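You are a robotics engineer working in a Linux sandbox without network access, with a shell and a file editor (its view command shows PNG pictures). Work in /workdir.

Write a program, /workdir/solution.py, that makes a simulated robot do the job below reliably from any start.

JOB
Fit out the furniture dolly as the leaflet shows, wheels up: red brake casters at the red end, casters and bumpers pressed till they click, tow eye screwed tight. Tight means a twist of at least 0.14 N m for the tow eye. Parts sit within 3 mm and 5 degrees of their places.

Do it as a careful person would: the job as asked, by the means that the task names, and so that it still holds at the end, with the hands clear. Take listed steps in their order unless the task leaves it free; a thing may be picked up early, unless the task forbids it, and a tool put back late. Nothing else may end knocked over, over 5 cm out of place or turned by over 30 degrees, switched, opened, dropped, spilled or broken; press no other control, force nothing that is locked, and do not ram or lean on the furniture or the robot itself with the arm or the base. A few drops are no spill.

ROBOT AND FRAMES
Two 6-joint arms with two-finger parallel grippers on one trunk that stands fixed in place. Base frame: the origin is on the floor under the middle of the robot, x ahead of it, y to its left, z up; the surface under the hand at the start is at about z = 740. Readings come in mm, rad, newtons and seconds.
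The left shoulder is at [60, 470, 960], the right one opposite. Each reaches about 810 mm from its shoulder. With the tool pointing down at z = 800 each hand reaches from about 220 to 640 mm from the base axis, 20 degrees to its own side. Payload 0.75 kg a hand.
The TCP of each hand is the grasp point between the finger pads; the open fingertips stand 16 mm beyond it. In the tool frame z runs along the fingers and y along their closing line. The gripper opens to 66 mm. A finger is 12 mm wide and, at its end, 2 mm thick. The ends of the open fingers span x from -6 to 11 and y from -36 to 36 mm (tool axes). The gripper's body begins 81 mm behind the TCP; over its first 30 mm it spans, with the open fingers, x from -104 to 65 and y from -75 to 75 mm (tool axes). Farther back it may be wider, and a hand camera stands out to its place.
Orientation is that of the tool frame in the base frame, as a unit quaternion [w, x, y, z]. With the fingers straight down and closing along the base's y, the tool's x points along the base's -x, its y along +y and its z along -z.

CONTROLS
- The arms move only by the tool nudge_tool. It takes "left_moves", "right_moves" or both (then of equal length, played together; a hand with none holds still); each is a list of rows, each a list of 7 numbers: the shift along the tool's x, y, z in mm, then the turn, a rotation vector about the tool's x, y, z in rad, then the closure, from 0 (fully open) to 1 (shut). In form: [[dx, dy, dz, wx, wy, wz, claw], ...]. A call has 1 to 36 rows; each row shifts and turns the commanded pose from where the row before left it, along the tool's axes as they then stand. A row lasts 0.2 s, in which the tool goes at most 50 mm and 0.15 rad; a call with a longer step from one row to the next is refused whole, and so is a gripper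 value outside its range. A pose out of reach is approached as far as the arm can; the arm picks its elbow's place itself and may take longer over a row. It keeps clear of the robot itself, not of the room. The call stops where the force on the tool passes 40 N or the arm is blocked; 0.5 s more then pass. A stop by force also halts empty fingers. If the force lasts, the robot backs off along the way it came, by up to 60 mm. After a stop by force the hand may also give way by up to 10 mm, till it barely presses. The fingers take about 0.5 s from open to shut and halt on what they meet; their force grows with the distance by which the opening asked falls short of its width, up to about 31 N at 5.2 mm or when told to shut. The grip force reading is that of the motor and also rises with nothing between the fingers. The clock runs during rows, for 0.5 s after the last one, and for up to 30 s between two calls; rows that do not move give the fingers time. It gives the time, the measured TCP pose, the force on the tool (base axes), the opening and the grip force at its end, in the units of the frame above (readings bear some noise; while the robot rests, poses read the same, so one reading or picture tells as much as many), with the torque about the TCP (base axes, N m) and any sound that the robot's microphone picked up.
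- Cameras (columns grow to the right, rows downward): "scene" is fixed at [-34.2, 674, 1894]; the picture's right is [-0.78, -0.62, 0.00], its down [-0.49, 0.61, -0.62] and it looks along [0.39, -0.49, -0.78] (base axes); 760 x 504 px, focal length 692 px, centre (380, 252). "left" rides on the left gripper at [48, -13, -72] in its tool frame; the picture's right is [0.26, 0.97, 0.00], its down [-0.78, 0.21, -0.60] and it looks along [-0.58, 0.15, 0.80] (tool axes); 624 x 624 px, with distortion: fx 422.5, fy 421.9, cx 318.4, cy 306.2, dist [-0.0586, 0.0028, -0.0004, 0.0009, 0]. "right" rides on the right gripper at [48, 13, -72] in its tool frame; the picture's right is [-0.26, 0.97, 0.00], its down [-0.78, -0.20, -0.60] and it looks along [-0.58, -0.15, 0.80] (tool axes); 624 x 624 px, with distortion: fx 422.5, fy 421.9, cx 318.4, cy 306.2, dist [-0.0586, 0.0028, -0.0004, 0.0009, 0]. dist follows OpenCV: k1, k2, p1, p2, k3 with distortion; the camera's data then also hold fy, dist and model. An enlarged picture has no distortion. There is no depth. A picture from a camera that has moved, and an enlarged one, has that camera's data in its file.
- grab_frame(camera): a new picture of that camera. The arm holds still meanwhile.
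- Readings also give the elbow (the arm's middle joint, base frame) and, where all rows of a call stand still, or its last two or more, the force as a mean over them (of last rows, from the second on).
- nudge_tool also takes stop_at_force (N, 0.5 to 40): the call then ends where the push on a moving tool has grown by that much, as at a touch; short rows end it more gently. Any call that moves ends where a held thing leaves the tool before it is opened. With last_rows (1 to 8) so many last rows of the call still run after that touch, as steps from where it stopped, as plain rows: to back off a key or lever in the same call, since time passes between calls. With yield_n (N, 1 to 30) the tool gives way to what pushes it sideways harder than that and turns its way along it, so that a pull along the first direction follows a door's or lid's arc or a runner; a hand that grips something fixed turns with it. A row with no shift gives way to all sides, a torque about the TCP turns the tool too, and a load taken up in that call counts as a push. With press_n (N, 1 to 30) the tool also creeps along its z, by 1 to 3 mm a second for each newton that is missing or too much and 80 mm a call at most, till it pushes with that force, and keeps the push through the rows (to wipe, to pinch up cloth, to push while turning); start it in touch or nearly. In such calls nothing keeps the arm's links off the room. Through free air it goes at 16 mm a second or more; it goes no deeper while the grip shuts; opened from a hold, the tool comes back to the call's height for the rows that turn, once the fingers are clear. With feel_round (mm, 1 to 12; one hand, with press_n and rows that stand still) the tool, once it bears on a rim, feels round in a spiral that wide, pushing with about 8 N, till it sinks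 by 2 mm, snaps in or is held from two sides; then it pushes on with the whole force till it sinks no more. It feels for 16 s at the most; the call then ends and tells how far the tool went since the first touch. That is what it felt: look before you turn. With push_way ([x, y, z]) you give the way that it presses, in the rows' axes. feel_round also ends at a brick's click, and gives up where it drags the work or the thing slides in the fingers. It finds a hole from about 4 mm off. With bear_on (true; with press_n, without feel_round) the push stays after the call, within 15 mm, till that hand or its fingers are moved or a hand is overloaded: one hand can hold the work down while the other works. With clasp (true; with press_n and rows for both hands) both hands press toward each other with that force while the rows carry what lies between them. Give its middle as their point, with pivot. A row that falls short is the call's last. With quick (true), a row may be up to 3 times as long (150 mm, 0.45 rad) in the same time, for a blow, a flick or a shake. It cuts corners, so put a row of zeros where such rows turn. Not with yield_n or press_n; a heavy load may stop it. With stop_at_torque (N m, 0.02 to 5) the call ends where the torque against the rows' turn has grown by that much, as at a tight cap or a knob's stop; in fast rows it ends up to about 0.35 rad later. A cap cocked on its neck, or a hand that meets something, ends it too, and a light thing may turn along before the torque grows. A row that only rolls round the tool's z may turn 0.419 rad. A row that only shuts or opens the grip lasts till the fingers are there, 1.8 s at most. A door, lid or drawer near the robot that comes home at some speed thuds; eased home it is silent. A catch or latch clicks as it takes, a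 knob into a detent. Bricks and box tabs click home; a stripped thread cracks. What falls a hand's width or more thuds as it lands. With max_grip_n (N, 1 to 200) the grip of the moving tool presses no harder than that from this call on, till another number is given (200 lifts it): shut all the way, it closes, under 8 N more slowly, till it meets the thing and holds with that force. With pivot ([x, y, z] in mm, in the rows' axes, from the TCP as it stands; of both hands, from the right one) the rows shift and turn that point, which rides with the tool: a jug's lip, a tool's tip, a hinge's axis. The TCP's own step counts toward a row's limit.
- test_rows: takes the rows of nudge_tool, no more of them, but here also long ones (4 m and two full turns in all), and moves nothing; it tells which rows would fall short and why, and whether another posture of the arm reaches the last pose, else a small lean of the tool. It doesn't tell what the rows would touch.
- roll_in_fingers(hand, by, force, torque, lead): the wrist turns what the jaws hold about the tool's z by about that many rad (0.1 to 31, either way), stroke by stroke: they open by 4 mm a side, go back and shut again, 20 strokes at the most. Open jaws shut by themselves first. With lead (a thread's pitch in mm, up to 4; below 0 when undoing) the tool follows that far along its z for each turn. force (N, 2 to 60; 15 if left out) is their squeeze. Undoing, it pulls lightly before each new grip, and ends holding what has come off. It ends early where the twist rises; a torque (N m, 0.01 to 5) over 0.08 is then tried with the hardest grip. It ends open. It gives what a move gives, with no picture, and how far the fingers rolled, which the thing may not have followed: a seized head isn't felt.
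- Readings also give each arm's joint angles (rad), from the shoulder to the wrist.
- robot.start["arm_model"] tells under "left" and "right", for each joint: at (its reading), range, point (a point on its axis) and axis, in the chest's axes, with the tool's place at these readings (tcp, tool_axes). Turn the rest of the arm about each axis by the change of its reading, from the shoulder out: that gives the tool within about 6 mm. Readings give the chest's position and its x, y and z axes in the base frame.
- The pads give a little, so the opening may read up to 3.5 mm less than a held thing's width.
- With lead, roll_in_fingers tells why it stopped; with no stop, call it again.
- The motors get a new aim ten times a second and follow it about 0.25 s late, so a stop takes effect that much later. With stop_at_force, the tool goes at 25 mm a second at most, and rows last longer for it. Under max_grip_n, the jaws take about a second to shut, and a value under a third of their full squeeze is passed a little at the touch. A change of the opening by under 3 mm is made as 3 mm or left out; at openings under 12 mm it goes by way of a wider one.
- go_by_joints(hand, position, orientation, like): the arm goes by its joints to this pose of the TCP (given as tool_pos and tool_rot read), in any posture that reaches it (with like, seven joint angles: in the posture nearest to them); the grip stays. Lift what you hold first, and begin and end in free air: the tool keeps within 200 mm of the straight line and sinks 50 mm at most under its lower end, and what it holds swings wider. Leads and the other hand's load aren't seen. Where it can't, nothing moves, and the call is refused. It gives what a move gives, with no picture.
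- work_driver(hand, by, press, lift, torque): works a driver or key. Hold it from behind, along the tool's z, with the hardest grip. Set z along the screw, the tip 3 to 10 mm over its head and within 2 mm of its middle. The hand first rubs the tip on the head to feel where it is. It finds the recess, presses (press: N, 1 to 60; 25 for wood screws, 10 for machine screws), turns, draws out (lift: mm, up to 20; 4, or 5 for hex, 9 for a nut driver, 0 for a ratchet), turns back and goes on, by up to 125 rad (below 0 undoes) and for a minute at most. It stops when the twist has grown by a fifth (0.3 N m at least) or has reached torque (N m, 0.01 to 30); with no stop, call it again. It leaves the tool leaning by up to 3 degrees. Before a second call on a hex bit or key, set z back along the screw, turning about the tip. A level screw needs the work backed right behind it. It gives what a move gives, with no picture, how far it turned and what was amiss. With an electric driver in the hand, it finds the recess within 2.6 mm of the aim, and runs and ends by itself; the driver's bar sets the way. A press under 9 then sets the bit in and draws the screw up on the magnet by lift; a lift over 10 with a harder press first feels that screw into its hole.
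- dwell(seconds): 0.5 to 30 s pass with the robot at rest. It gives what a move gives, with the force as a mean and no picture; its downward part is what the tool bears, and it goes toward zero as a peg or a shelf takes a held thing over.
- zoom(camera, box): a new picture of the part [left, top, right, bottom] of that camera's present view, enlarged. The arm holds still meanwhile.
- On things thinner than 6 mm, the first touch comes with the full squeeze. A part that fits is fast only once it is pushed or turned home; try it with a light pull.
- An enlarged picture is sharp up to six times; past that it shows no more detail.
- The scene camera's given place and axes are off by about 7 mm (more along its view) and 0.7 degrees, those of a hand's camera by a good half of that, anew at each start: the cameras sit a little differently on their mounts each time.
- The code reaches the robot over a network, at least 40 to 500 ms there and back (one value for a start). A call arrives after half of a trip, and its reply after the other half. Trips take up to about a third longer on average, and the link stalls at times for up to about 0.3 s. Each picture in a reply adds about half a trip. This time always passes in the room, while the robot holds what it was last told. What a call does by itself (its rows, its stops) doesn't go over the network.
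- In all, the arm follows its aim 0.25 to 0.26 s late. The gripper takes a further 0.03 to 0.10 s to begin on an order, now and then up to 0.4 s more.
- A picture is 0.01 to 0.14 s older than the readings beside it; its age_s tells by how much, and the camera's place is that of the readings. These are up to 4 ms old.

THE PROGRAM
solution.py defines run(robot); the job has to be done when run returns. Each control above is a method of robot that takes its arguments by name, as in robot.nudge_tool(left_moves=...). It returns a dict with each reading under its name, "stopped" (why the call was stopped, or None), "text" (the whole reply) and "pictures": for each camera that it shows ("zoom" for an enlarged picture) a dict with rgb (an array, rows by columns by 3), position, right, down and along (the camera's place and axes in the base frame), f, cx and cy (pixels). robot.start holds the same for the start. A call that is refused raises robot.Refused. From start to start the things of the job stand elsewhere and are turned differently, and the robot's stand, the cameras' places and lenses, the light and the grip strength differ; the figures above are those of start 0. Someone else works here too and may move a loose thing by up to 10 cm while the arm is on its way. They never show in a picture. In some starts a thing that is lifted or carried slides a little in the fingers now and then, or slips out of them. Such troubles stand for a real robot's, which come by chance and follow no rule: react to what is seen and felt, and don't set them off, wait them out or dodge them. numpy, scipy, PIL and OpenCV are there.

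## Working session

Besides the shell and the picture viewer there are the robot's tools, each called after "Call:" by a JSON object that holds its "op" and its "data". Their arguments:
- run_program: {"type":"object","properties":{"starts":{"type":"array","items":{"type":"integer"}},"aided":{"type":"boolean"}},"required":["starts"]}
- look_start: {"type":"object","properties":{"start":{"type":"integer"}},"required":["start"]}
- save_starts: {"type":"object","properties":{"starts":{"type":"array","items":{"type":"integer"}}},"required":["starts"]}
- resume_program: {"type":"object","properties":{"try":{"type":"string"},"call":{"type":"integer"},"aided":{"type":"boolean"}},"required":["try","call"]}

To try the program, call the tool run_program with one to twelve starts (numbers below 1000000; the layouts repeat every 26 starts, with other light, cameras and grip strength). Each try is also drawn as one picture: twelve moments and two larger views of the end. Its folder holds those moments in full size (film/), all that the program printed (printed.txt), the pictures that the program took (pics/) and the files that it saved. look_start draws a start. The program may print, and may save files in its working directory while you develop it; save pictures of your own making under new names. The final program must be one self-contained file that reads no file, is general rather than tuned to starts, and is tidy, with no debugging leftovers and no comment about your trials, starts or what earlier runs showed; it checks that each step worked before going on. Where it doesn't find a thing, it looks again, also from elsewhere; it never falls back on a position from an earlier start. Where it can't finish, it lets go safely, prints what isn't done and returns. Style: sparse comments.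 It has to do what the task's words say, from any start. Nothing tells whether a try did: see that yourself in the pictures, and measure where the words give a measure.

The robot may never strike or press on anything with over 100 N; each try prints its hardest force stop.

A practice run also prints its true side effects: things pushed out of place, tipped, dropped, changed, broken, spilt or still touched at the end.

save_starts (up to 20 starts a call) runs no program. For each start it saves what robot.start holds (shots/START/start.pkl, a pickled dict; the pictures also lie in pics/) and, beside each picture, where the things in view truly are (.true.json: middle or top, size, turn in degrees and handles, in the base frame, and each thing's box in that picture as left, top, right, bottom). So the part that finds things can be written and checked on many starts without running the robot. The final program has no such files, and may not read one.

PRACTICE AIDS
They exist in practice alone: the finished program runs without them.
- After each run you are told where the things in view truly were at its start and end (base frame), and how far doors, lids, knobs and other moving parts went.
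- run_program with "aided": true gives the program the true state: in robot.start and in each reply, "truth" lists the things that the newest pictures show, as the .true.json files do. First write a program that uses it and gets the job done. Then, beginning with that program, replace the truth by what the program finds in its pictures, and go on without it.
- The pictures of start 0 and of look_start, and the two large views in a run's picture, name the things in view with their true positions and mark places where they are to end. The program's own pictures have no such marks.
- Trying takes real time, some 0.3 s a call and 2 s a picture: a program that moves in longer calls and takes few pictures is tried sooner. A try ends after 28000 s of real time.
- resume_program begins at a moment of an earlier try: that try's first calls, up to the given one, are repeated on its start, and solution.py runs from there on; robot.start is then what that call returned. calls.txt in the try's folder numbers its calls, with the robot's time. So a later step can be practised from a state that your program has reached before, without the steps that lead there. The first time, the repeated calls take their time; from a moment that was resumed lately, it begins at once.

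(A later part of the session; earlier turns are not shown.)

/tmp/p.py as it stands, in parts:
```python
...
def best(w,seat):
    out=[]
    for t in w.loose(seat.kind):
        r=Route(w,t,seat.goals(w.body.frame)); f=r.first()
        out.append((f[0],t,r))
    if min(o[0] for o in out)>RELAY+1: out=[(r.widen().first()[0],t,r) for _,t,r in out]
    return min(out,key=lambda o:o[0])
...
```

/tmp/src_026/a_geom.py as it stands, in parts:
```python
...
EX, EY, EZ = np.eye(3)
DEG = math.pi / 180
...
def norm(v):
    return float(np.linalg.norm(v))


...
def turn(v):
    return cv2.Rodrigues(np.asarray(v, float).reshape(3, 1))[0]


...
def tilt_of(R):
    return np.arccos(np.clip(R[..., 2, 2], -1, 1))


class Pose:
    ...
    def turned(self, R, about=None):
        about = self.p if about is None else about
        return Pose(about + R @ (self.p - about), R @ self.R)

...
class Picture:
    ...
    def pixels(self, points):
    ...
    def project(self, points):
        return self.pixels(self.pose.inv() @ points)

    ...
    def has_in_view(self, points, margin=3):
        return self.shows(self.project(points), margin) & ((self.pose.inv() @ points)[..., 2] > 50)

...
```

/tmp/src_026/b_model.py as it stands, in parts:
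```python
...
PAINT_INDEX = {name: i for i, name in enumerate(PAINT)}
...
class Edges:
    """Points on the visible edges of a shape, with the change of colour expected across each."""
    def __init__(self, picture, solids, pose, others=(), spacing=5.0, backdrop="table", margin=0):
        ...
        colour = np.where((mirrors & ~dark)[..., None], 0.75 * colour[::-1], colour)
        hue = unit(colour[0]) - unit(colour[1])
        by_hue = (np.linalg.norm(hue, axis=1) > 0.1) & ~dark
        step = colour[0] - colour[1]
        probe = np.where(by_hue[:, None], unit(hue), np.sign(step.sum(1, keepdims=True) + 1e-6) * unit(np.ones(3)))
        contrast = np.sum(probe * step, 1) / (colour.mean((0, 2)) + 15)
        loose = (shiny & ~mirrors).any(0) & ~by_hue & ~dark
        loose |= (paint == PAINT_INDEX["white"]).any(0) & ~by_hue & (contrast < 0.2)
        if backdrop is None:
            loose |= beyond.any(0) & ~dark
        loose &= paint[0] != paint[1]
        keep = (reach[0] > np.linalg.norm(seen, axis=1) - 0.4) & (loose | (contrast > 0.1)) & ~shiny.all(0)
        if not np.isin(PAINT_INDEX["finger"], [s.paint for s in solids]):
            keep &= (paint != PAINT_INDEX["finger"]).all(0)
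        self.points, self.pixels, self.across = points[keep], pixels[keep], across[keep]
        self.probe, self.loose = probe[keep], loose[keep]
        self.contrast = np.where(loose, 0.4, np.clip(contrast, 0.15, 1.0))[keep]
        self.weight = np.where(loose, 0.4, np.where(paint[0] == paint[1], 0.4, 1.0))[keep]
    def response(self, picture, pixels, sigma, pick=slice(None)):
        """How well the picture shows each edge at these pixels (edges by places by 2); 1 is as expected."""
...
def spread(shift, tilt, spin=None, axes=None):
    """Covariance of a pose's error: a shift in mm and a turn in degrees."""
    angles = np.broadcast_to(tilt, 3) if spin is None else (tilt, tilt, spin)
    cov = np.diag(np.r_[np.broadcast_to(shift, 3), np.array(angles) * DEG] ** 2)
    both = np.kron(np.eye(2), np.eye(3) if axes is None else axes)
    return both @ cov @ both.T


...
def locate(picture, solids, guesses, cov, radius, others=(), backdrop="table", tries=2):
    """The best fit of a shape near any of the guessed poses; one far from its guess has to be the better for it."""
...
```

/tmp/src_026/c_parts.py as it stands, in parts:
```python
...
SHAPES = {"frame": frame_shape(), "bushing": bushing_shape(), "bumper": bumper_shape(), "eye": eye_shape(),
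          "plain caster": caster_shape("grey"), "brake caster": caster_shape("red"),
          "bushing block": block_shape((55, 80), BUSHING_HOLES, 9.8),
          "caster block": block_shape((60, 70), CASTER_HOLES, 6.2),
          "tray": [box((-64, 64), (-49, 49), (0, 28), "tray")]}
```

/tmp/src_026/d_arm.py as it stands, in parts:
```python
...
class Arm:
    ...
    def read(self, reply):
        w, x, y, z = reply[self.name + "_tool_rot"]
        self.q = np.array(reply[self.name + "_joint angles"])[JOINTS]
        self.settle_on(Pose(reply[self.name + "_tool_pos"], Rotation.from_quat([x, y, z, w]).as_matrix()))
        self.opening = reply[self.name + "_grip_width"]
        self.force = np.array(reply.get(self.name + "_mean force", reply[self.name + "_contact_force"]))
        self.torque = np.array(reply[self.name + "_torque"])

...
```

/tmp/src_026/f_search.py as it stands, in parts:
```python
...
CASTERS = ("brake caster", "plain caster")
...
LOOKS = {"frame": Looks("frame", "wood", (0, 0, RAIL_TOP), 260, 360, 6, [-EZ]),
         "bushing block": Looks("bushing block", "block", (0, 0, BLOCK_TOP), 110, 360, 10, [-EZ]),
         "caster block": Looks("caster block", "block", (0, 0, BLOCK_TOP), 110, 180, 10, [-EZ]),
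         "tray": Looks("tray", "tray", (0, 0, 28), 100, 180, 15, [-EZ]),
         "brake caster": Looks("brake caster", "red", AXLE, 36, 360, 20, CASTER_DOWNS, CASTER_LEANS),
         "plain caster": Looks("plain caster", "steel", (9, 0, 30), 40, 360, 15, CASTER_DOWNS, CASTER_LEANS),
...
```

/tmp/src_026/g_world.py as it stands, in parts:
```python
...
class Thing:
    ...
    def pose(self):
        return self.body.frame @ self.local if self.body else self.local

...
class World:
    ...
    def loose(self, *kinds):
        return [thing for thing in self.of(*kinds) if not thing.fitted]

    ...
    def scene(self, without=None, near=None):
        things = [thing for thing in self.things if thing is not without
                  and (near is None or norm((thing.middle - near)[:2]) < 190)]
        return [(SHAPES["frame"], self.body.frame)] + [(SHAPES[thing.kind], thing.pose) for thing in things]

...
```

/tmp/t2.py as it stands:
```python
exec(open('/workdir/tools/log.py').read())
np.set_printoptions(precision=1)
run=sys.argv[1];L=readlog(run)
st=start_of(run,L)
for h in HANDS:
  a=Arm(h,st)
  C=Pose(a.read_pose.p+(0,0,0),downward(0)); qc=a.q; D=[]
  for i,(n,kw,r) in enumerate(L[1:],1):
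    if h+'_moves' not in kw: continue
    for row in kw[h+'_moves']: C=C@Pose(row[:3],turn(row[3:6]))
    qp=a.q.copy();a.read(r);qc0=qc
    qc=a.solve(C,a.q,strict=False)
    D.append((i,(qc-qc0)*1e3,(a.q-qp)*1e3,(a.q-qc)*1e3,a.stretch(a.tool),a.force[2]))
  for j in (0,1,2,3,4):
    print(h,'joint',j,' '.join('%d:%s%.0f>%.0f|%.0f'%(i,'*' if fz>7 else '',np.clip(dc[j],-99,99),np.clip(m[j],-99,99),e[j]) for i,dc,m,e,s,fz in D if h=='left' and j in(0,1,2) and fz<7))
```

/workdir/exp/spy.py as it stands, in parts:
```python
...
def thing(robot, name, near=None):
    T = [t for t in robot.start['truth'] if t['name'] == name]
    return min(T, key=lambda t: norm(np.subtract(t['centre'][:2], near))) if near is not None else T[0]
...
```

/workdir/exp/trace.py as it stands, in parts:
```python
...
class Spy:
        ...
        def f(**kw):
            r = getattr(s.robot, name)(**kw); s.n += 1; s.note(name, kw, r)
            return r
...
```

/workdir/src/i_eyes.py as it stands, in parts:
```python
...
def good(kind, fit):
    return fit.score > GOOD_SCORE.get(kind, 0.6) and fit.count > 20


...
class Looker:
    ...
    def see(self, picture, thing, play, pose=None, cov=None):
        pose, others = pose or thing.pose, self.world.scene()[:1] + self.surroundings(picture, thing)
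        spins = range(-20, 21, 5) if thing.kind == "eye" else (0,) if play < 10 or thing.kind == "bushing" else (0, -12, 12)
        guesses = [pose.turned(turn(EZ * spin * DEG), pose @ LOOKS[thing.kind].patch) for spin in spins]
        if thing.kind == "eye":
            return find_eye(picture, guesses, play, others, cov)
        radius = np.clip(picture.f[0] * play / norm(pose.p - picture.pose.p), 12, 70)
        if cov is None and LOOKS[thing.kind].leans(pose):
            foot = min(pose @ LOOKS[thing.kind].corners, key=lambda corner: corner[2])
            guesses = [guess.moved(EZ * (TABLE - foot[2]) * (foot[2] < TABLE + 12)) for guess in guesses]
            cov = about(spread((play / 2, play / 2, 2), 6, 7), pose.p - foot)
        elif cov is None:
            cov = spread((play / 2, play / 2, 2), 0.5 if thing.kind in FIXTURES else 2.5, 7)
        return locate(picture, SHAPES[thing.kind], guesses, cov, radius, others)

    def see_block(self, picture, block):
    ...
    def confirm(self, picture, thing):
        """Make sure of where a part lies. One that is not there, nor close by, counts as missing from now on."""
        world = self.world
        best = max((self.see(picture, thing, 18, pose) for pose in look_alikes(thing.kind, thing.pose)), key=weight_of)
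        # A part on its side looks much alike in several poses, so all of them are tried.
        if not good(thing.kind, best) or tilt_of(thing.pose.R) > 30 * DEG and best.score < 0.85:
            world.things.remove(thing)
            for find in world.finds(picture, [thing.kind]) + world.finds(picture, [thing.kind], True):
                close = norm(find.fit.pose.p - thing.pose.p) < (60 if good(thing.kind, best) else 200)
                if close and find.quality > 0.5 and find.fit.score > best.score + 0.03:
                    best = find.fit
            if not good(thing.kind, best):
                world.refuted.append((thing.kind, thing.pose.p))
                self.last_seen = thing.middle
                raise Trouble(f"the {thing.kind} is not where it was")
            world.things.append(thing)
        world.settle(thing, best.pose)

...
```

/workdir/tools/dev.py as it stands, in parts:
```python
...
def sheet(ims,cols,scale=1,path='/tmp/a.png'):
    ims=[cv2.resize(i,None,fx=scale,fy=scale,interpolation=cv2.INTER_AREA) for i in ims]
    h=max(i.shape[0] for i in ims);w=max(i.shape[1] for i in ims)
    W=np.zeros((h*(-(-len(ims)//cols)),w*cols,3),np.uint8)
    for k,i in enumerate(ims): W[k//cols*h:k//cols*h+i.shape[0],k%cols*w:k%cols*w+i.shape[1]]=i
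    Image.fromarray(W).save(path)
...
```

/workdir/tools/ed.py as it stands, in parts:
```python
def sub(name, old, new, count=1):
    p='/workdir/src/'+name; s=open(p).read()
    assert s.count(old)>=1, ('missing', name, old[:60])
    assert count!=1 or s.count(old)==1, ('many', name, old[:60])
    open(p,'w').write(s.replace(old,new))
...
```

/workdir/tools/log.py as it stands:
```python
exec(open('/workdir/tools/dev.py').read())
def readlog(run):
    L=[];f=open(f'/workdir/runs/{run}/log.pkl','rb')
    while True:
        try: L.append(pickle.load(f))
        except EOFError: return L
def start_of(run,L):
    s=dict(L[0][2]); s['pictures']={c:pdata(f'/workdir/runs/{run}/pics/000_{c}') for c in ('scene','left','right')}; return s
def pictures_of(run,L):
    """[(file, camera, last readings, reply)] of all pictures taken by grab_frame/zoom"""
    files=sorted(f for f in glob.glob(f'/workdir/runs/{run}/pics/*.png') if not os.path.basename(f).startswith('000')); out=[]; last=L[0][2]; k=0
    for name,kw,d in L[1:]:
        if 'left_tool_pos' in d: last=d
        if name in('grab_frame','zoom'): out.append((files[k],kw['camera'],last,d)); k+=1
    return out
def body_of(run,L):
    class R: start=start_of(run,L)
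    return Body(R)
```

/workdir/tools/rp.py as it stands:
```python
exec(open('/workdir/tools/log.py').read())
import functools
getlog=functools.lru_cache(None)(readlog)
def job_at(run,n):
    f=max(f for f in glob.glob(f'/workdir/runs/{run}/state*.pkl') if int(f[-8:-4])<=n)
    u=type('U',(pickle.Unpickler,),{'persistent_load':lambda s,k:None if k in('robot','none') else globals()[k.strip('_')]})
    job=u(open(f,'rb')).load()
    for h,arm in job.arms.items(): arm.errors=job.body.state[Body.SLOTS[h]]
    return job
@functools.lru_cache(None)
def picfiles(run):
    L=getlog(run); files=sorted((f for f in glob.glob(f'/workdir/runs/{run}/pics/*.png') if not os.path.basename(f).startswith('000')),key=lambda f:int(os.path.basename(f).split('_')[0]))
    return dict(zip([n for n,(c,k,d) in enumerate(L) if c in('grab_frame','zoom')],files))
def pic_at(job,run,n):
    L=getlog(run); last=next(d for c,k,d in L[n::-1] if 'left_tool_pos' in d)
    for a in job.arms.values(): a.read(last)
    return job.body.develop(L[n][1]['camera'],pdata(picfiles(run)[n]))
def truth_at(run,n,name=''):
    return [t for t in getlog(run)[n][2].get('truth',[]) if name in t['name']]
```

```bash
cd /workdir; cat src/d_arm.py | sed -n 1,187p | grep -v "^$" | awk 'NR<=110'; awk '$1>=540 && $1<=650' runs/026_start92/trace.txt | grep "===\|!!\|take \|grasp\|next" | cut -c1-160
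```

```text
# ---------------------------------------------------------------- one arm
JOINTS = [0, 1, 3, 4, 5, 6]
OPENING = 66.0
STIFFNESS = vec(70, 220, 250, 50, 60, 10)           # N m per rad
LAG_RISING = vec(-3, -15, -7, -3, -4, -3) / 1000    # reading less aim, of a joint that has just moved that way
LAG_FALLING = vec(3, 27, 5, 3, 4, 4) / 1000
SLACK = vec(1, 2, 2, 2, 2, 4) / 1000                # smaller moves of a joint are not tried
LONGEST = 600.0                                     # from the shoulder to the wrist
def stretch_cost(span):
    return (np.maximum(span - 555, 0) / 30) ** 2
class Arm:
    """Kinematics and readings of one arm. Poses are true ones, by the calibration, unless called read."""
    def __init__(self, name, start):
        model, self.name = start["arm_model"][name], name
        self.limits = np.array(model["range"])[JOINTS]
        self.points = np.array(model["point"])[JOINTS] + start["chest position"]
        self.axes, self.rest = unit(np.array(model["axis"])[JOINTS]), np.array(model["at"])[JOINTS]
        self.end = Pose(np.add(model["tcp"], start["chest position"]), Rotation.from_matrix(np.array(model["tool_axes"]).T).as_matrix())
        self.points, self.axes, self.end = self.chain(np.zeros(6))
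        self.rest = np.zeros(6)
        self.shoulder = self.points[1]
        self.signs = np.sign(self.axes[:, 1] + self.axes[:, 2])
        upper = self.points[2] - self.shoulder
        self.upper, self.crook = norm(upper), math.atan2(upper[0], upper[2])
        self.fore, self.hand = norm(self.points[4] - self.points[2]), norm(self.end.p - self.points[4])
        self.errors = np.zeros(15)   # joint offsets, shift of the stand, shift and turn of the camera
        self.claw = 0.0
        self.read(start)
        self.lose_aim()
        self.given_mount = self.read_pose.inv() @ Picture(start["pictures"][name]).given
    def chain(self, q):
        moved, points, axes = Pose(), [], []
        for point, axis, angle in zip(self.points, self.axes, q - self.rest):
            points.append(moved @ point)
            axes.append(moved.R @ axis)
            moved = moved @ Pose().turned(turn(axis * angle), point)
        return np.array(points), np.array(axes), moved @ self.end
    def forward(self, q):
        return self.chain(q)[2]
    def jacobian(self, q, point=None):
        points, axes, tool = self.chain(q)
        return np.vstack([np.cross(axes, (tool.p if point is None else point) - points).T, axes.T])
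    def tool_at(self, q, errors=None):
        errors = self.errors if errors is None else errors
        return self.forward(q + errors[:6]).moved(errors[6:9])
    def mount(self, errors=None):
        errors = self.errors if errors is None else errors
        return self.given_mount @ Pose(errors[9:12], turn(errors[12:]))
    @property
    def tool(self):
        return self.tool_at(self.q)
    def shapes(self, q, opening):
        points, axes, tool = self.chain(q + self.errors[:6])
        scene = [(hand_shapes(opening), tool.moved(self.errors[6:9]))]
        for a, b in ((points[1], points[2]), (points[2], points[4])):
            way = unit(b - a)
            link = box((-45, norm(b - a) + 30), (-52, 52), (-45, 45), "finger")
            scene.append(([link], Pose(a, np.stack([way, axes[1], np.cross(way, axes[1])], 1))))
        return scene
    def angles(self, R, p):
        """Joint readings, elbow up, for tool poses, and how far each wrist lies from the shoulder."""
        x, y, z = np.moveaxis(p - self.hand * R[..., 2] - self.shoulder - self.errors[6:9], -1, 0)
        span, azimuth = np.sqrt(x * x + y * y + z * z), np.arctan2(y, x)
        reached = np.minimum(span, self.upper + self.fore - 1.5)
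        bend = np.arccos(np.clip((reached ** 2 - self.upper ** 2 - self.fore ** 2) / (2 * self.upper * self.fore), -1, 1))
        lean = np.arctan2(np.hypot(x, y), z) - np.arctan2(self.fore * np.sin(bend), self.upper + self.fore * np.cos(bend))
        rest = np.swapaxes(turns(EZ, azimuth) @ turns(EY, lean + bend), -1, -2) @ R
        q = np.stack([azimuth, lean - self.crook, bend + self.crook, np.arctan2(rest[..., 1, 2], rest[..., 0, 2]),
                      np.arccos(np.clip(rest[..., 2, 2], -1, 1)), np.arctan2(rest[..., 2, 1], -rest[..., 2, 0])], -1)
        return q * self.signs - self.errors[:6], span
    def solve(self, pose):
        """Joint readings for a pose, or for the nearest that the arm gets to it."""
        return np.clip(self.angles(pose.R, pose.p)[0], self.limits[:, 0] + 0.03, self.limits[:, 1] - 0.03)
    def strain(self, R, p):
        """How awkward tool poses are for the arm; infinite beyond its reach."""
        q, span = self.angles(R, p)
        room = np.minimum(q - self.limits[:, 0], self.limits[:, 1] - q).min(-1)
        cost = stretch_cost(span) + (np.maximum(25 * DEG - q[..., 4], 0) / (12 * DEG)) ** 2
        cost += (q[..., 3] / (100 * DEG)) ** 4 + (np.maximum(0.45 - room, 0) * 3) ** 2
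        return np.where((span > 190) & (span < LONGEST) & (room > 0.1) & (q[..., 4] > 10 * DEG), cost, np.inf)
    def read(self, reply):
        w, x, y, z = reply[self.name + "_tool_rot"]
        self.q = np.array(reply[self.name + "_joint angles"])[JOINTS]
        self.settle_on(Pose(reply[self.name + "_tool_pos"], Rotation.from_quat([x, y, z, w]).as_matrix()))
        self.opening = reply[self.name + "_grip_width"]
        self.force = np.array(reply.get(self.name + "_mean force", reply[self.name + "_contact_force"]))
        self.torque = np.array(reply[self.name + "_torque"])
    def settle_on(self, read_pose):
        """Sharpen the rounded joint readings with a reading of the tool's pose."""
        weights = vec(1, 1, 1, 200, 200, 200)
        J = self.jacobian(self.q) * weights[:, None]
        miss = gap(read_pose, self.forward(self.q)) * weights
        self.q = self.q + np.linalg.solve(J.T @ J + 400 * np.eye(6), J.T @ miss)
        self.read_pose = read_pose
    def line(self, q_from, q_to):
        a, b = self.tool_at(q_from), self.tool_at(q_to)
        sweep = np.abs(q_to - q_from)
        steps = math.ceil(max(norm(b.p - a.p) / 28, norm(rotvec(b.R @ a.R.T)) / 0.13, sweep.max() / 0.16, 1))
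        path = []
        for share in np.arange(1, steps) / steps:
            blend = q_from + share * (q_to - q_from)
            path.append(self.solve(Pose(a.p + share * (b.p - a.p), self.tool_at(blend).R)))
        return path + [q_to]
    def lose_aim(self):
        self.aim, self.push, self.run, self.doubt = self.q.copy(), np.zeros(6), np.zeros(6), 20.0
    def give(self, force, point=None):
        """How far the joints' aims must lead them for the tool to push down with a force at a point."""
        return -self.jacobian(self.q, point)[2] * force / 1000 / STIFFNESS
    def rows(self, path, force=0.0, point=None):
        """Rows that lead the soft joints along a path of readings and then push down."""
 592 1564  take plain caster(471,-380,16|49/93) True
 592 1564   grasp plain caster(471,-380,16|49/93) True
 594 1581   !! Trouble grasp the plain caster is not where it was
 596 1594  === fill plain caster cpu 714
 621 1741  take plain caster(470,-381,16|50/93) True
 621 1741   grasp plain caster(470,-381,16|50/93) True
 631 1774   grasp = R
 633 1776  next right = (6.2 hand over (340,0,150|146/70) grip28)
 647 1809  next left = (0.0 goal (260,-37,51|-47/0) None)
```

```bash
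cd /workdir; ls runs/026_start92/v05[3-9]* runs/026_start92/v06[0-3]* | tr '\n' ' '; cat > /tmp/l7.py <<'EOF'
exec(open('/workdir/tools/rp.py').read())
run='026_start92'; ims=[]
for n in (531,594,623,625):
    n=min(k for k in picfiles(run) if k>=n-1)
    job=job_at(run,n); p=pic_at(job,run,n); t=[t for t in job.world.loose('plain caster')][0]
    fit=job.see(p,t,18); print(n,fit.score,truth_at(run,n,'plain'),fit.pose.p,np.round(fit.pose.R[2],2))
    e=Edges(p,SHAPES[t.kind],fit.pose,job.world.scene(t),4.0); v=e.response(p,e.pixels[:,None]+np.linspace(-1.5,1.5,7)[:,None]*e.across[:,None],0.7).max(1)
    c0=p.project(t.middle).astype(int); R=130; Z=2.5
    im=cv2.resize(cv2.getRectSubPix(np.clip(p.rgb,0,255).astype(np.uint8),(2*R+1,2*R+1),tuple(map(float,c0))),None,fx=Z,fy=Z,interpolation=cv2.INTER_CUBIC)
    for px,x in zip(e.pixels,v): cv2.circle(im,tuple(((px-c0+R+.5)*Z).astype(int).tolist()),2,(0,255,0) if x>.55 else (255,200,0) if x>.25 else (255,0,0),-1)
    ims.append(im)
sheet(ims,2)
EOF
python3 /tmp/l7.py
```

```text
runs/026_start92/v0531.jpg runs/026_start92/v0535.jpg runs/026_start92/v0540.jpg runs/026_start92/v0542.jpg runs/026_start92/v0545.jpg runs/026_start92/v0547.jpg runs/026_start92/v0550.jpg runs/026_start92/v0552.jpg runs/026_start92/v0554.jpg runs/026_start92/v0558.jpg runs/026_start92/v0560.jpg runs/026_start92/v0564.jpg runs/026_start92/v0566.jpg runs/026_start92/v0570.jpg runs/026_start92/v0572.jpg runs/026_start92/v0574.jpg runs/026_start92/v0576.jpg runs/026_start92/v0578.jpg runs/026_start92/v0580.jpg runs/026_start92/v0582.jpg runs/026_start92/v0584.jpg runs/026_start92/v0588.jpg runs/026_start92/v0590.jpg runs/026_start92/v0592.jpg runs/026_start92/v0594.jpg runs/026_start92/v0598.jpg runs/026_start92/v0603.jpg runs/026_start92/v0605.jpg runs/026_start92/v0607.jpg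 runs/026_start92/v0609.jpg runs/026_start92/v0611.jpg runs/026_start92/v0615.jpg runs/026_start92/v0617.jpg runs/026_start92/v0621.jpg runs/026_start92/v0623.jpg runs/026_start92/v0625.jpg runs/026_start92/v0633.jpg runs/026_start92/v0635.jpg runs/026_start92/v0638.jpg 531 0.41119154037482863 [{'name': 'plain caster', 'centre': [328.0, 117.0, 801.0], 'size': [37.0, 32.0, 80.0], 'yaw': 48.0, 'tilt': 0, 'foot_top_z': [761.0, 841.0]}, {'name': 'plain caster', 'centre': [481.0, -387.0, 756.0], 'size': [37.0, 32.0, 80.0], 'yaw': 54.0, 'tilt': 93, 'foot_top_z': [737.0, 774.0]}] [ 468.19 -387.9   756.62] [-0.01  1.   -0.06]Traceback (most recent call last):
  File "/tmp/l7.py", line 5, in <module>
    job=job_at(run,n); p=pic_at(job,run,n); t=[t for t in job.world.loose('plain caster')][0]
                                              ~~~~~~~~~~~~~~~~~~~~~~~~~~~~~~~~~~~~~~~~~~~~^^^
IndexError: list index out of range
```

View /tmp/a.png

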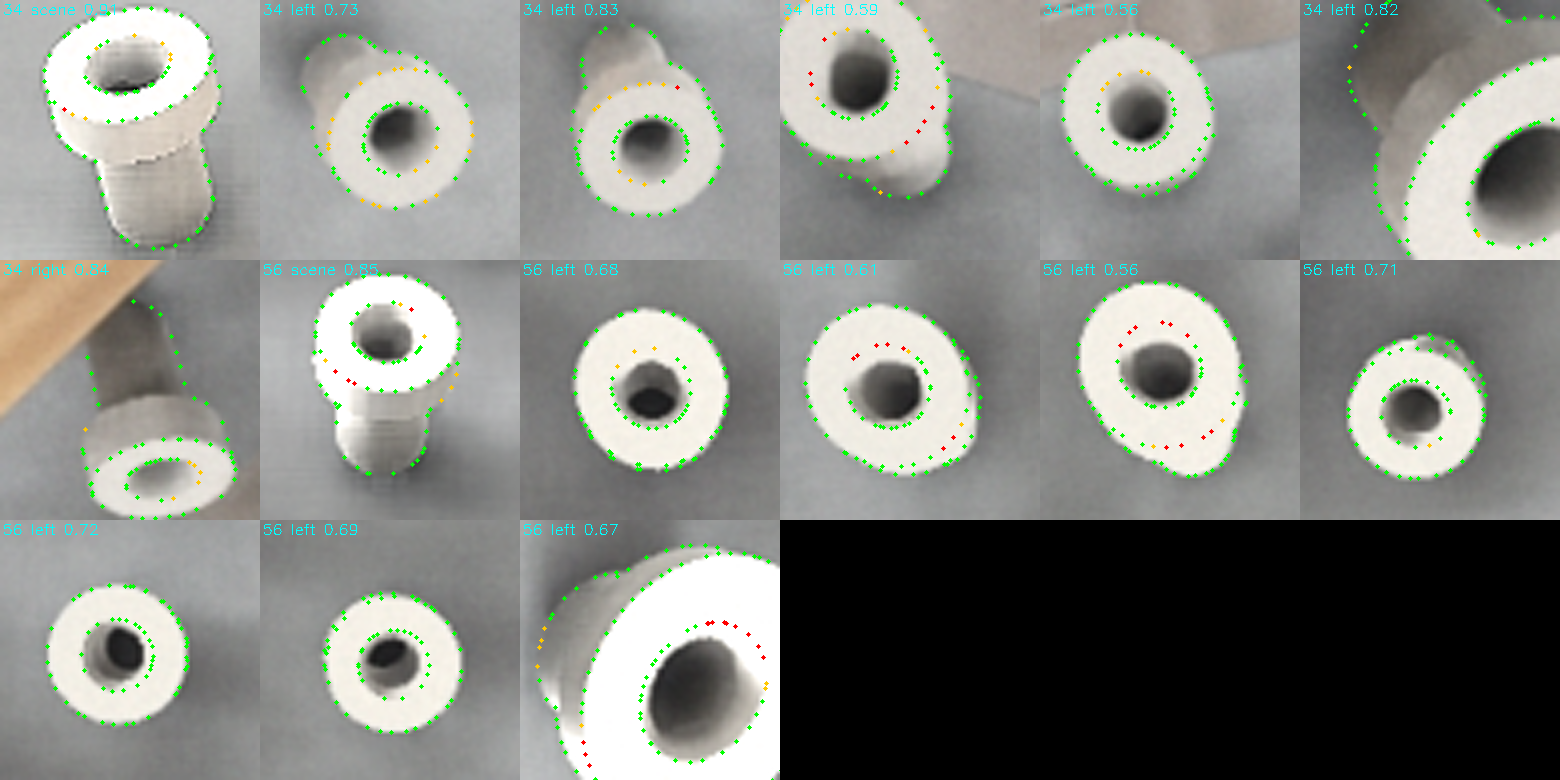

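```bash
cd /workdir; sed -i "s/t=\[t for t in job.world.loose('plain caster')\]\[0\]/t=job_at(run,531).world.loose('plain caster')[0]; job.world.things=[x for x in job.world.things if x.fitted or x.kind!='plain caster']/; s/print(n,fit.score,truth_at(run,n,'plain'),/print(n,fit.score,/" /tmp/l7.py; python3 /tmp/l7.py
```

```text
531 0.41119154037482863 [ 468.19 -387.9   756.62] [-0.01  1.   -0.06]
594 0.44284238620234045 [ 470.67 -377.78  754.94] [-0.02  0.99 -0.1 ]
623 0.49862578876575187 [ 467.35 -385.23  756.39] [-0.02  0.99 -0.1 ]
625 0.493347525458605 [ 468.4  -386.17  759.  ] [-0.05  1.   -0.05]
```

View /tmp/a.png

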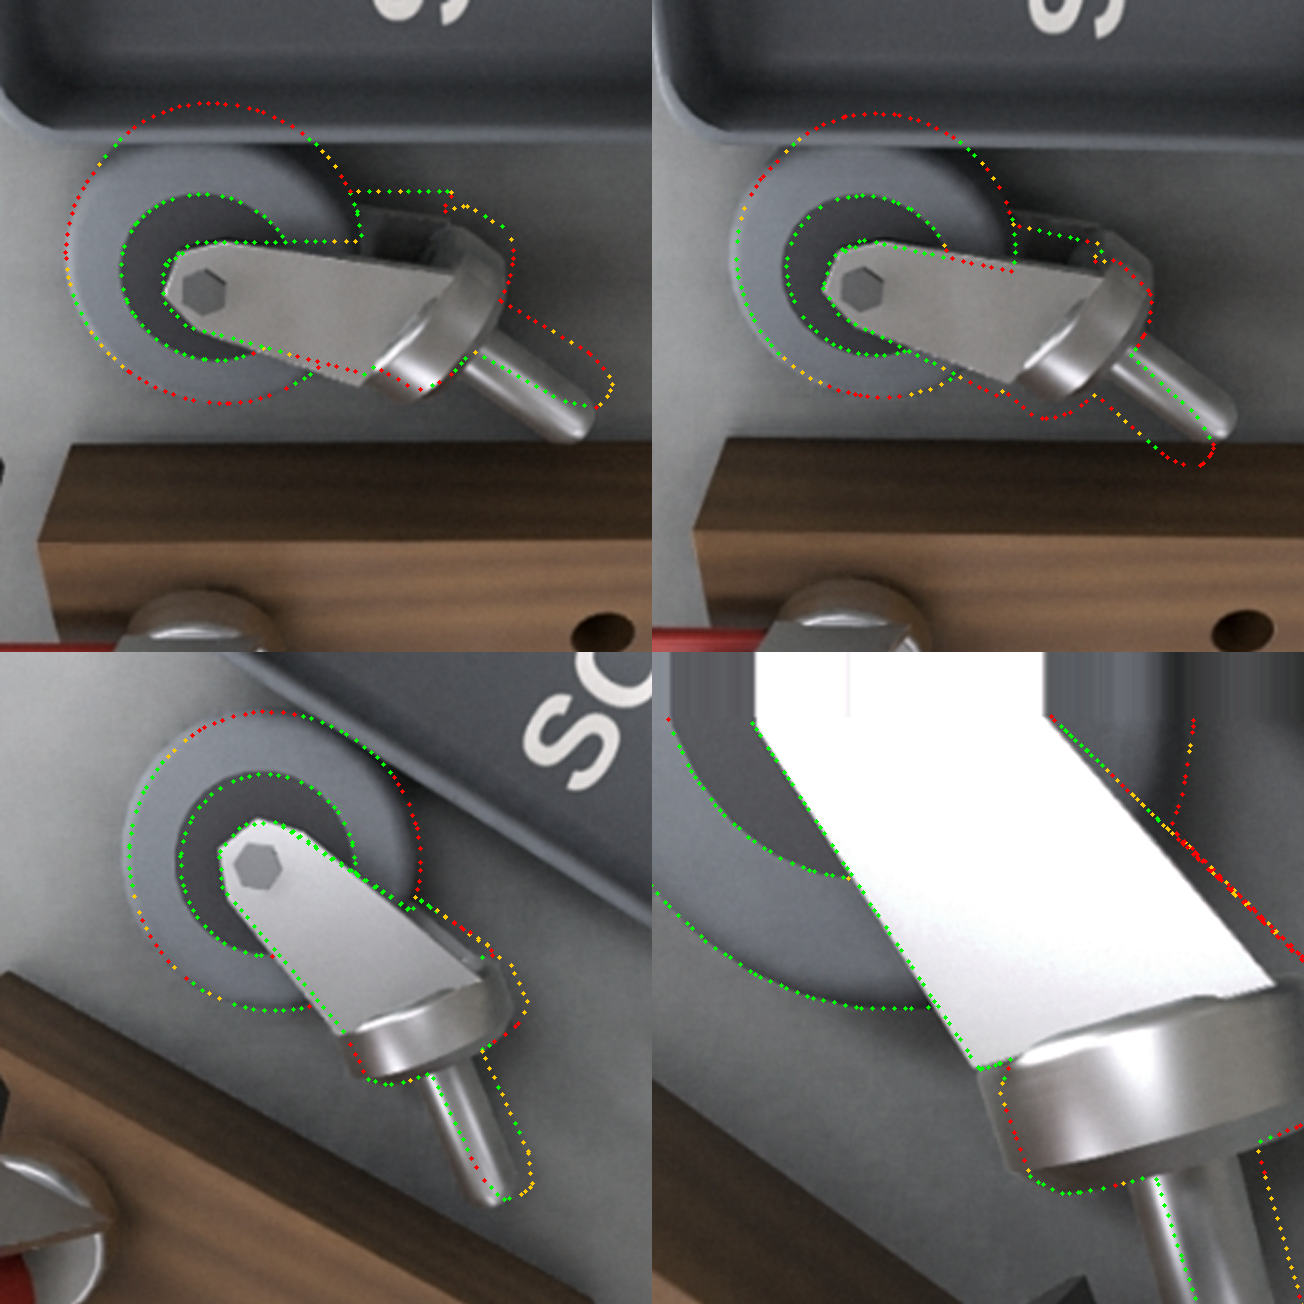

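```bash
cd /workdir; cat > /tmp/l8.py <<'EOF'
exec(open('/workdir/tools/rp.py').read())
run='026_start92'
t=job_at(run,531).world.loose('plain caster')[0]; print(t.pose.p,t.pose.yaw/DEG)
for n in [k for k in picfiles(run) if 530<=k<=626]:
    job=job_at(run,n); p=pic_at(job,run,n); job.world.things=[x for x in job.world.things if x.fitted or x.kind!='plain caster']
    if not p.has_in_view(t.middle,20): continue
    out=[]; others=job.world.scene(); radius=np.clip(p.f[0]*18/norm(t.pose.p-p.pose.p),12,70)
    for spins,tries in (((0,-12,12),2),(range(-15,16,5),4),(range(-15,16,3),8)):
        g=[t.pose.turned(turn(EZ*s*DEG),t.pose@(9,0,30)) for s in spins]
        fit=locate(p,SHAPES[t.kind],g,spread((9,9,2),2.5,7),radius,others,tries=tries); out.append('%.2f/%d yaw %.0f'%(fit.score,fit.count,fit.pose.yaw/DEG))
    print(n,p.camera,'%.1f'%(p.f[0]/norm(t.pose.p-p.pose.p)),out)
EOF
python3 /tmp/l8.py
```

```text
[ 471.5  -379.7   755.48] 46.814640564085565
531 right 2.1 ['0.41/92 yaw 60', '0.43/97 yaw 61', '0.47/104 yaw 53']
535 right 1.5 ['0.45/68 yaw 60', '0.47/73 yaw 59', '0.45/68 yaw 60']
537 scene 0.8 ['0.67/51 yaw 60', '0.61/50 yaw 52', '0.67/51 yaw 60']
538 scene 1.3 ['0.55/67 yaw 61', '0.56/71 yaw 60', '0.55/72 yaw 61']
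542 right 1.6 ['0.60/94 yaw 48', '0.60/94 yaw 48', '0.60/94 yaw 48']
552 right 1.2 ['0.71/71 yaw 57', '0.73/72 yaw 53', '0.73/73 yaw 53']
554 right 1.6 ['0.57/58 yaw 46', '0.58/61 yaw 45', '0.63/62 yaw 44']
564 right 1.3 ['0.53/62 yaw 52', '0.59/68 yaw 52', '0.58/67 yaw 52']
566 right 1.7 ['0.63/107 yaw 59', '0.67/113 yaw 54', '0.69/113 yaw 54']
594 right 2.1 ['0.44/95 yaw 49', '0.44/95 yaw 49', '0.48/103 yaw 57']
598 right 1.6 ['0.58/83 yaw 59', '0.50/73 yaw 60', '0.58/83 yaw 59']
600 scene 0.8 ['0.73/53 yaw 60', '0.72/54 yaw 61', '0.73/53 yaw 60']
601 scene 1.3 ['0.63/76 yaw 60', '0.63/77 yaw 61', '0.63/77 yaw 61']
605 right 1.6 ['0.59/94 yaw 48', '0.59/94 yaw 48', '0.61/97 yaw 50']
609 right 1.2 ['0.65/59 yaw 48', '0.71/66 yaw 53', '0.71/67 yaw 53']
611 right 1.6 ['0.67/72 yaw 47', '0.67/72 yaw 47', '0.69/75 yaw 47']
621 right 1.3 ['0.50/56 yaw 56', '0.63/71 yaw 54', '0.60/69 yaw 53']
623 right 2.2 ['0.50/113 yaw 57', '0.51/116 yaw 54', '0.52/119 yaw 54']
625 right 3.9 ['0.49/137 yaw 56', '0.54/131 yaw 53', '0.53/126 yaw 53']
```

```bash
cd /workdir; rm -rf /tmp/srcB; cp -r src /tmp/srcB; python3 - <<'EOF'
p='/tmp/srcB/b_model.py'; s=open(p).read()
s=s.replace('''        if backdrop is None:
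''','''        loose |= (paint == PAINT_INDEX["grey"]).any(0) & (paint == PAINT_INDEX["table"]).any(0)
        if backdrop is None:
''')
open(p,'w').write(s)
EOF
SRC=/tmp/srcB python3 /tmp/l8.py
```

```text
[ 471.5  -379.7   755.48] 46.814640564085565
531 right 2.1 ['0.59/107 yaw 59', '0.60/105 yaw 60', '0.62/111 yaw 52']
535 right 1.5 ['0.72/89 yaw 59', '0.68/84 yaw 59', '0.72/89 yaw 59']
537 scene 0.8 ['0.73/46 yaw 60', '0.79/49 yaw 61', '0.79/49 yaw 61']
538 scene 1.3 ['0.68/73 yaw 60', '0.69/75 yaw 61', '0.69/75 yaw 61']
542 right 1.6 ['0.69/94 yaw 48', '0.69/94 yaw 48', '0.69/94 yaw 48']
552 right 1.2 ['0.65/54 yaw 49', '0.70/61 yaw 58', '0.72/62 yaw 56']
554 right 1.6 ['0.55/47 yaw 45', '0.55/47 yaw 45', '0.62/58 yaw 48']
564 right 1.3 ['0.31/27 yaw 50', '0.51/45 yaw 52', '0.55/49 yaw 53']
566 right 1.7 ['0.57/78 yaw 59', '0.65/88 yaw 53', '0.65/87 yaw 53']
594 right 2.1 ['0.58/101 yaw 59', '0.64/107 yaw 51', '0.63/107 yaw 57']
598 right 1.6 ['0.68/83 yaw 59', '0.67/79 yaw 60', '0.73/87 yaw 58']
600 scene 0.8 ['0.80/50 yaw 60', '0.81/48 yaw 60', '0.80/50 yaw 60']
601 scene 1.3 ['0.74/75 yaw 60', '0.68/71 yaw 60', '0.74/75 yaw 60']
605 right 1.6 ['0.65/89 yaw 48', '0.66/95 yaw 50', '0.65/94 yaw 50']
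609 right 1.2 ['0.56/48 yaw 47', '0.65/57 yaw 53', '0.66/57 yaw 52']
611 right 1.6 ['0.66/62 yaw 48', '0.66/62 yaw 48', '0.72/67 yaw 47']
621 right 1.3 ['0.34/31 yaw 57', '0.42/40 yaw 62', '0.60/51 yaw 53']
623 right 2.2 ['0.64/121 yaw 57', '0.68/125 yaw 57', '0.67/122 yaw 57']
625 right 3.9 ['0.47/96 yaw 58', '0.50/101 yaw 53', '0.50/101 yaw 53']
```

```bash
cd /workdir; cat > /tmp/e7.py <<'EOF'
exec(open('/workdir/tools/ed.py').read())
sub('i_eyes.py','''        guesses = [pose.turned(turn(EZ * spin * DEG), pose @ LOOKS[thing.kind].patch) for spin in spins]
''','''        if thing.kind in CASTERS and tilt_of(pose.R) > 20 * DEG:
            spins = (0, -5, 5) if play < 10 else range(-15, 16, 5)
        guesses = [pose.turned(turn(EZ * spin * DEG), pose @ LOOKS[thing.kind].patch) for spin in spins]
''')
sub('i_eyes.py','''        return locate(picture, SHAPES[thing.kind], guesses, cov, radius, others)
''','''        return locate(picture, SHAPES[thing.kind], guesses, cov, radius, others, tries=max(len(guesses) - 2, 2))
''')
sub('i_eyes.py','''            if not good(thing.kind, best):
                world.refuted''','''            if not good(thing.kind, best) and not (best.score > 0.43 and norm(best.pose.p - thing.pose.p) < 9):
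                world.refuted''')
EOF
python3 /tmp/e7.py; awk '$1>=466 && $1<=505' runs/026_start95/trace.txt | grep -v "first\|cheapest" | cut -c1-160 | head -50;  awk '$1>=508 && $1<=535' runs/026_start121/trace.txt | grep -v "first\|cheapest" | cut -c1-160 | head -40
```

```text
 466  946   lower to 1.8 f17: rad -2.0 tan -0.2 h 2.0 0.7deg F [-1.7 -2.5 16.5] open 25.2
 467  947     HEARD snap
 467  947   lower to 1.5 f22: rad -2.4 tan -0.6 h 1.0 0.7deg F [ 3.9  3.9 22.6] open 25.2
 470  951    . frame 0.99/64 moved [-0.6 -0.7  0.2] 0deg true[-6, 3, 0]/0
 470  951    . plain caster 0.74/179 moved [0.2 0.1 0.9] 2deg true[-7, 2, -1]/0
 470  951    . plain caster 0.71/177 moved [-0.3 -0.3 -6.1] 1deg true[-6, 3, -2]/0
 470  951    . plain caster 0.38/90 moved [-0.2  0.6 -3.1] 2deg true[-6, 2, -13]/0
 470  951   sits R plain caster(563,43,51|44/0) seat[-125, -82] = 0.9
 470  951  press_home = True
 470  951  === fill plain caster cpu 161
 470  951  take plain caster(537,-307,28|70/30) True
 470  951   grasp plain caster(537,-307,28|70/30) True
 472  956    . caster block 0.99/205 moved [-1.7  0.2  0.4] 1deg true[-5, 2, -1]/0
 472  956    . brake caster 0.79/132 moved [-0.6 -1.7  0.8] 3deg true[-5, 3, -2]/0
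 472  956    . brake caster 0.83/75 moved [-1.7 -0.8  0.8] 2deg true[-5, 3, 0]/0
 472  956    . plain caster 0.61/120 moved [-1.2 -1.   2.1] 2deg true[-6, 3, -1]/30
 472  956    . plain caster 0.65/128 moved [-0.3 -0.3  3. ] 1deg true[-5, 3, -2]/30
 474  971    . plain caster 0.44/166 moved [-2.9 -3.3  0.7] 2deg true[-2, 6, 1]/30
 475  973   !! Trouble grasp the plain caster is not between the fingers
 475  973  empty_hands 
 475  973   come_up 
 477  976  === fill plain caster cpu 174
 477  976  take plain caster(536,-308,30|69/32) True
 477  976   grasp plain caster(536,-308,30|69/32) True
 479  983    . caster block 1.00/215 moved [ 0.2 -0.7  1. ] 0deg true[-5, 3, -2]/0
 479  983    . tray 0.73/101 moved [4.6 0.5 2.1] 0deg true[-7, -2, -3]/0
 479  983    . brake caster 0.67/156 moved [-0.7  0.6  0.8] 2deg true[-4, 3, -2]/0
 479  983    . plain caster 0.84/119 moved [-0.3  1.4  1.4] 3deg true[-5, 2, 0]/30
 479  983    . plain caster 0.84/116 moved [0.  0.1 0.9] 0deg true[-5, 2, 0]/30
 481  999    . plain caster 0.74/208 moved [1.1 1.7 0.5] 4deg true[-6, 1, 0]/30
 482 1000    trim 0 [ 0.1 -0.2 -1.1] -> [ 0.1 -0.2 -1.1]
 483 1002    grip [25.2]
 483 1002   grasp = R
 484 1003     STOPPED stopped in row 3 (right hand): the held thing left the tool; the commanded pose is now the
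 484 1003  !! Trouble take stopped in row 3 (right hand): the held thing left the tool; the commanded pose 
 484 1003  empty_hands 
 484 1003   come_up 
 487 1008  === fill plain caster cpu 187
 489 1011  . caster block 0.78/177 moved [ 0.6  0.8 -0. ] 0deg true[-6, 2, -2]/0
 489 1011  . tray 0.76/99 moved [1.1 1.1 0.4] 0deg true[-8, -3, -3]/0
 489 1011  . brake caster 0.66/130 moved [ 0.2 -0.1 -0.4] 0deg true[-4, 2, -1]/0
 489 1011  . plain caster 0.58/71 moved [-0.6  0.4 -1.3] 1deg true[-14, -10, -3]/29
 489 1011  . plain caster 0.68/85 moved [-1.3  0.7 -1.7] 2deg true[-13, -10, -2]/29
 489 1011  . plain caster 0.73/94 moved [-0.  -0.2 -2.5] 0deg true[-8, -2, 1]/29
 489 1011  . plain caster 0.81/108 moved [-0.  -0.   0.8] 0deg true[-6, 2, 0]/29
 489 1011  take plain caster(534,-305,29|61/28) True
 489 1011   grasp plain caster(534,-305,29|61/28) True
 491 1028    . caster block 0.99/185 moved [-0.4 -0.  -1. ] 0deg true[-6, 2, -1]/0
 491 1028    . brake caster 0.73/127 moved [ 0.4  1.1 -0.3] 1deg true[-5, 2, -1]/0
 491 1028    . brake caster 0.85/60 moved [-0.5 -1.1  0.9] 3deg true[-4, 4, -1]/0
 509 1130    . caster block 0.97/303 moved [-2.1  0.1  2.1] 1deg true[-6, 0, -3]/0
 509 1130    . brake caster 0.80/149 moved [-1.   0.8  0.9] 1deg true[-4, 0, -2]/0
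 509 1130    . brake caster 0.78/144 moved [-0.1  0.   0.1] 0deg true[-4, -1, -2]/0
 511 1134    . brake caster 0.82/262 moved [ 0.4 -1.2  0.8] 1deg true[-4, 1, -3]/0
 515 1140    trim 3 [-0.8  1.9  1.1] -> [-0.1  1.   0.4]
 516 1142    grip [25.4]
 516 1142   grasp = R
 518 1143   . brake caster 0.84/243 moved [ 2.6 -1.3 -0.6] 2deg true[-6, 1, -2]/1
 518 1143  next right = (0.0 goal (354,-180,51|172/0) None)
 518 1143  press_home R (354,-180,51|172/0) seat[125, 82]
 518 1143   enter R (354,-180,51|172/0)
 518 1143    approach R (354,-180,51|172/0) 35.0
 519 1148       STOPPED stopped in row 12 (right hand): the held thing left the tool; the commanded pose is now th
 519 1148    !! Trouble approach stopped in row 12 (right hand): the held thing left the tool; the commanded pose
 519 1148  empty_hands 
 519 1148   come_up 
 522 1153  === fill brake caster cpu 158
 524 1156  . caster block 1.00/299 moved [-1.8 -1.6 -1.3] 2deg true[-5, 0, -2]/0
 524 1156  . brake caster 0.57/40 moved [ 0.  -0.1  0.3] 0deg true[-31, -18, -2]/91
 524 1156  . brake caster 0.35/33 moved [ 0.4 -1.5  0. ] 2deg true[-34, -39, -2]/91
 524 1156  . brake caster 0.54/34 moved [ 5.1 -1.8  2.4] 2deg true[-16, -15, -5]/91
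 524 1156  . brake caster 0.32/27 moved [ 5.5 -0.2  1.1] 6deg true[-24, -36, -6]/91
 524 1156  scene_views 
 529 1165  scene_views = 
 529 1165  . brake caster 0.48/48 moved [-0.7  1.7 -0.6] 2deg true[-31, -20, -1]/91
 529 1165  . brake caster 0.45/43 moved [-0.8  1.6 -0.6] 1deg true[-32, -42, -1]/91
 529 1165  . brake caster 0.45/42 moved [6.9 2.7 1.3] 6deg true[-17, -21, -3]/91
 529 1165  . brake caster 0.36/28 moved [6.8 3.2 0.3] 5deg true[-26, -41, -5]/91
 529 1165  . brake caster 0.92/96 moved [-0.   0.2 -0.2] 2deg true[-4, -2, -2]/91
 529 1165  . brake caster 0.66/71 moved [ 0.1 -0.3 -0. ] 1deg true[-24, -12, -2]/91
 529 1165  shift_frame seat[125, 82] 12.3
 529 1165  shift_frame = False
 529 1165  take brake caster(624,-402,16|-175/91) True
 529 1165   grasp brake caster(624,-402,16|-175/91) True
 531 1183    . brake caster 0.80/204 moved [ 1.9 -3.   2.4] 4deg true[-6, 1, -3]/91
 531 1183    . brake caster 0.78/203 moved [0.3 0.1 0.3] 1deg true[-6, 1, -3]/91
 531 1183    . brake caster 0.56/154 moved [0.7 0.5 0.4] 2deg true[-26, -10, -6]/91
 533 1189    . brake caster 0.55/185 moved [ 0.1 -0.1 -1.3] 1deg true[-6, 1, -2]/91
 534 1191    trim 0 [ 0.  -0.5 -1. ] -> [ 0.  -0.5 -1. ]
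 535 1193    grip [9.9]
```

```bash
cd /workdir; (python3 tools/t2.py 63 34 > /tmp/o1 2>&1 & python3 tools/t2.py 55 56 > /tmp/o2 2>&1; wait); cat /tmp/o1 /tmp/o2; cat src/[a-x]_*.py > solution.py; python3 -m py_compile solution.py; head -30 solution.py; awk 'length>140' solution.py | wc -l; cp -r src /tmp/src_027
```

```text
63 cpu 72 frame 2.4 missing [] edges 242 488 extra 0 [] 
    lowest true [(0.76, 'plain caster'), (0.77, 'plain caster')] highest false [(0.47, 'eye', [632, -29, 101]), (0.62, 'eye', [519, 75, 1])]
34 cpu 76 frame 2.8 missing [] edges 238 442 extra 0 [] 
    lowest true [(0.7, 'bushing'), (0.71, 'bushing')] highest false [(0.58, 'eye', [534, 12, 0]), (0.64, 'eye', [463, 41, 1])]
55 cpu 88 frame 2.5 missing [] edges 292 490 extra 0 [] 
    lowest true [(0.73, 'plain caster'), (0.88, 'caster block')] highest false [(0.59, 'plain caster', [366, -4, 91]), (0.62, 'eye', [531, 48, 1])]
56 cpu 67 frame 1.5 missing [] edges 248 388 extra 0 [] 
    lowest true [(0.74, 'bushing'), (0.74, 'bushing')] highest false [(0.5, 'bushing block', [573, 122, 0]), (0.54, 'bushing block', [34, 90, 1])]
"""Fits out the furniture dolly: bumpers, tow eye, bushings, plain casters, brake casters."""
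import contextlib
import functools
import itertools
import math

import cv2
import numpy as np
from scipy import ndimage
from scipy.spatial import ConvexHull
from scipy.spatial.transform import Rotation

HANDS = ("left", "right")
TABLE = 740.0
EX, EY, EZ = np.eye(3)
DEG = math.pi / 180


# ---------------------------------------------------------------- geometry

def vec(*values):
    return np.array(values, float)


def norm(v):
    return float(np.linalg.norm(v))


def unit(v):
    v = np.asarray(v, float)
2
```

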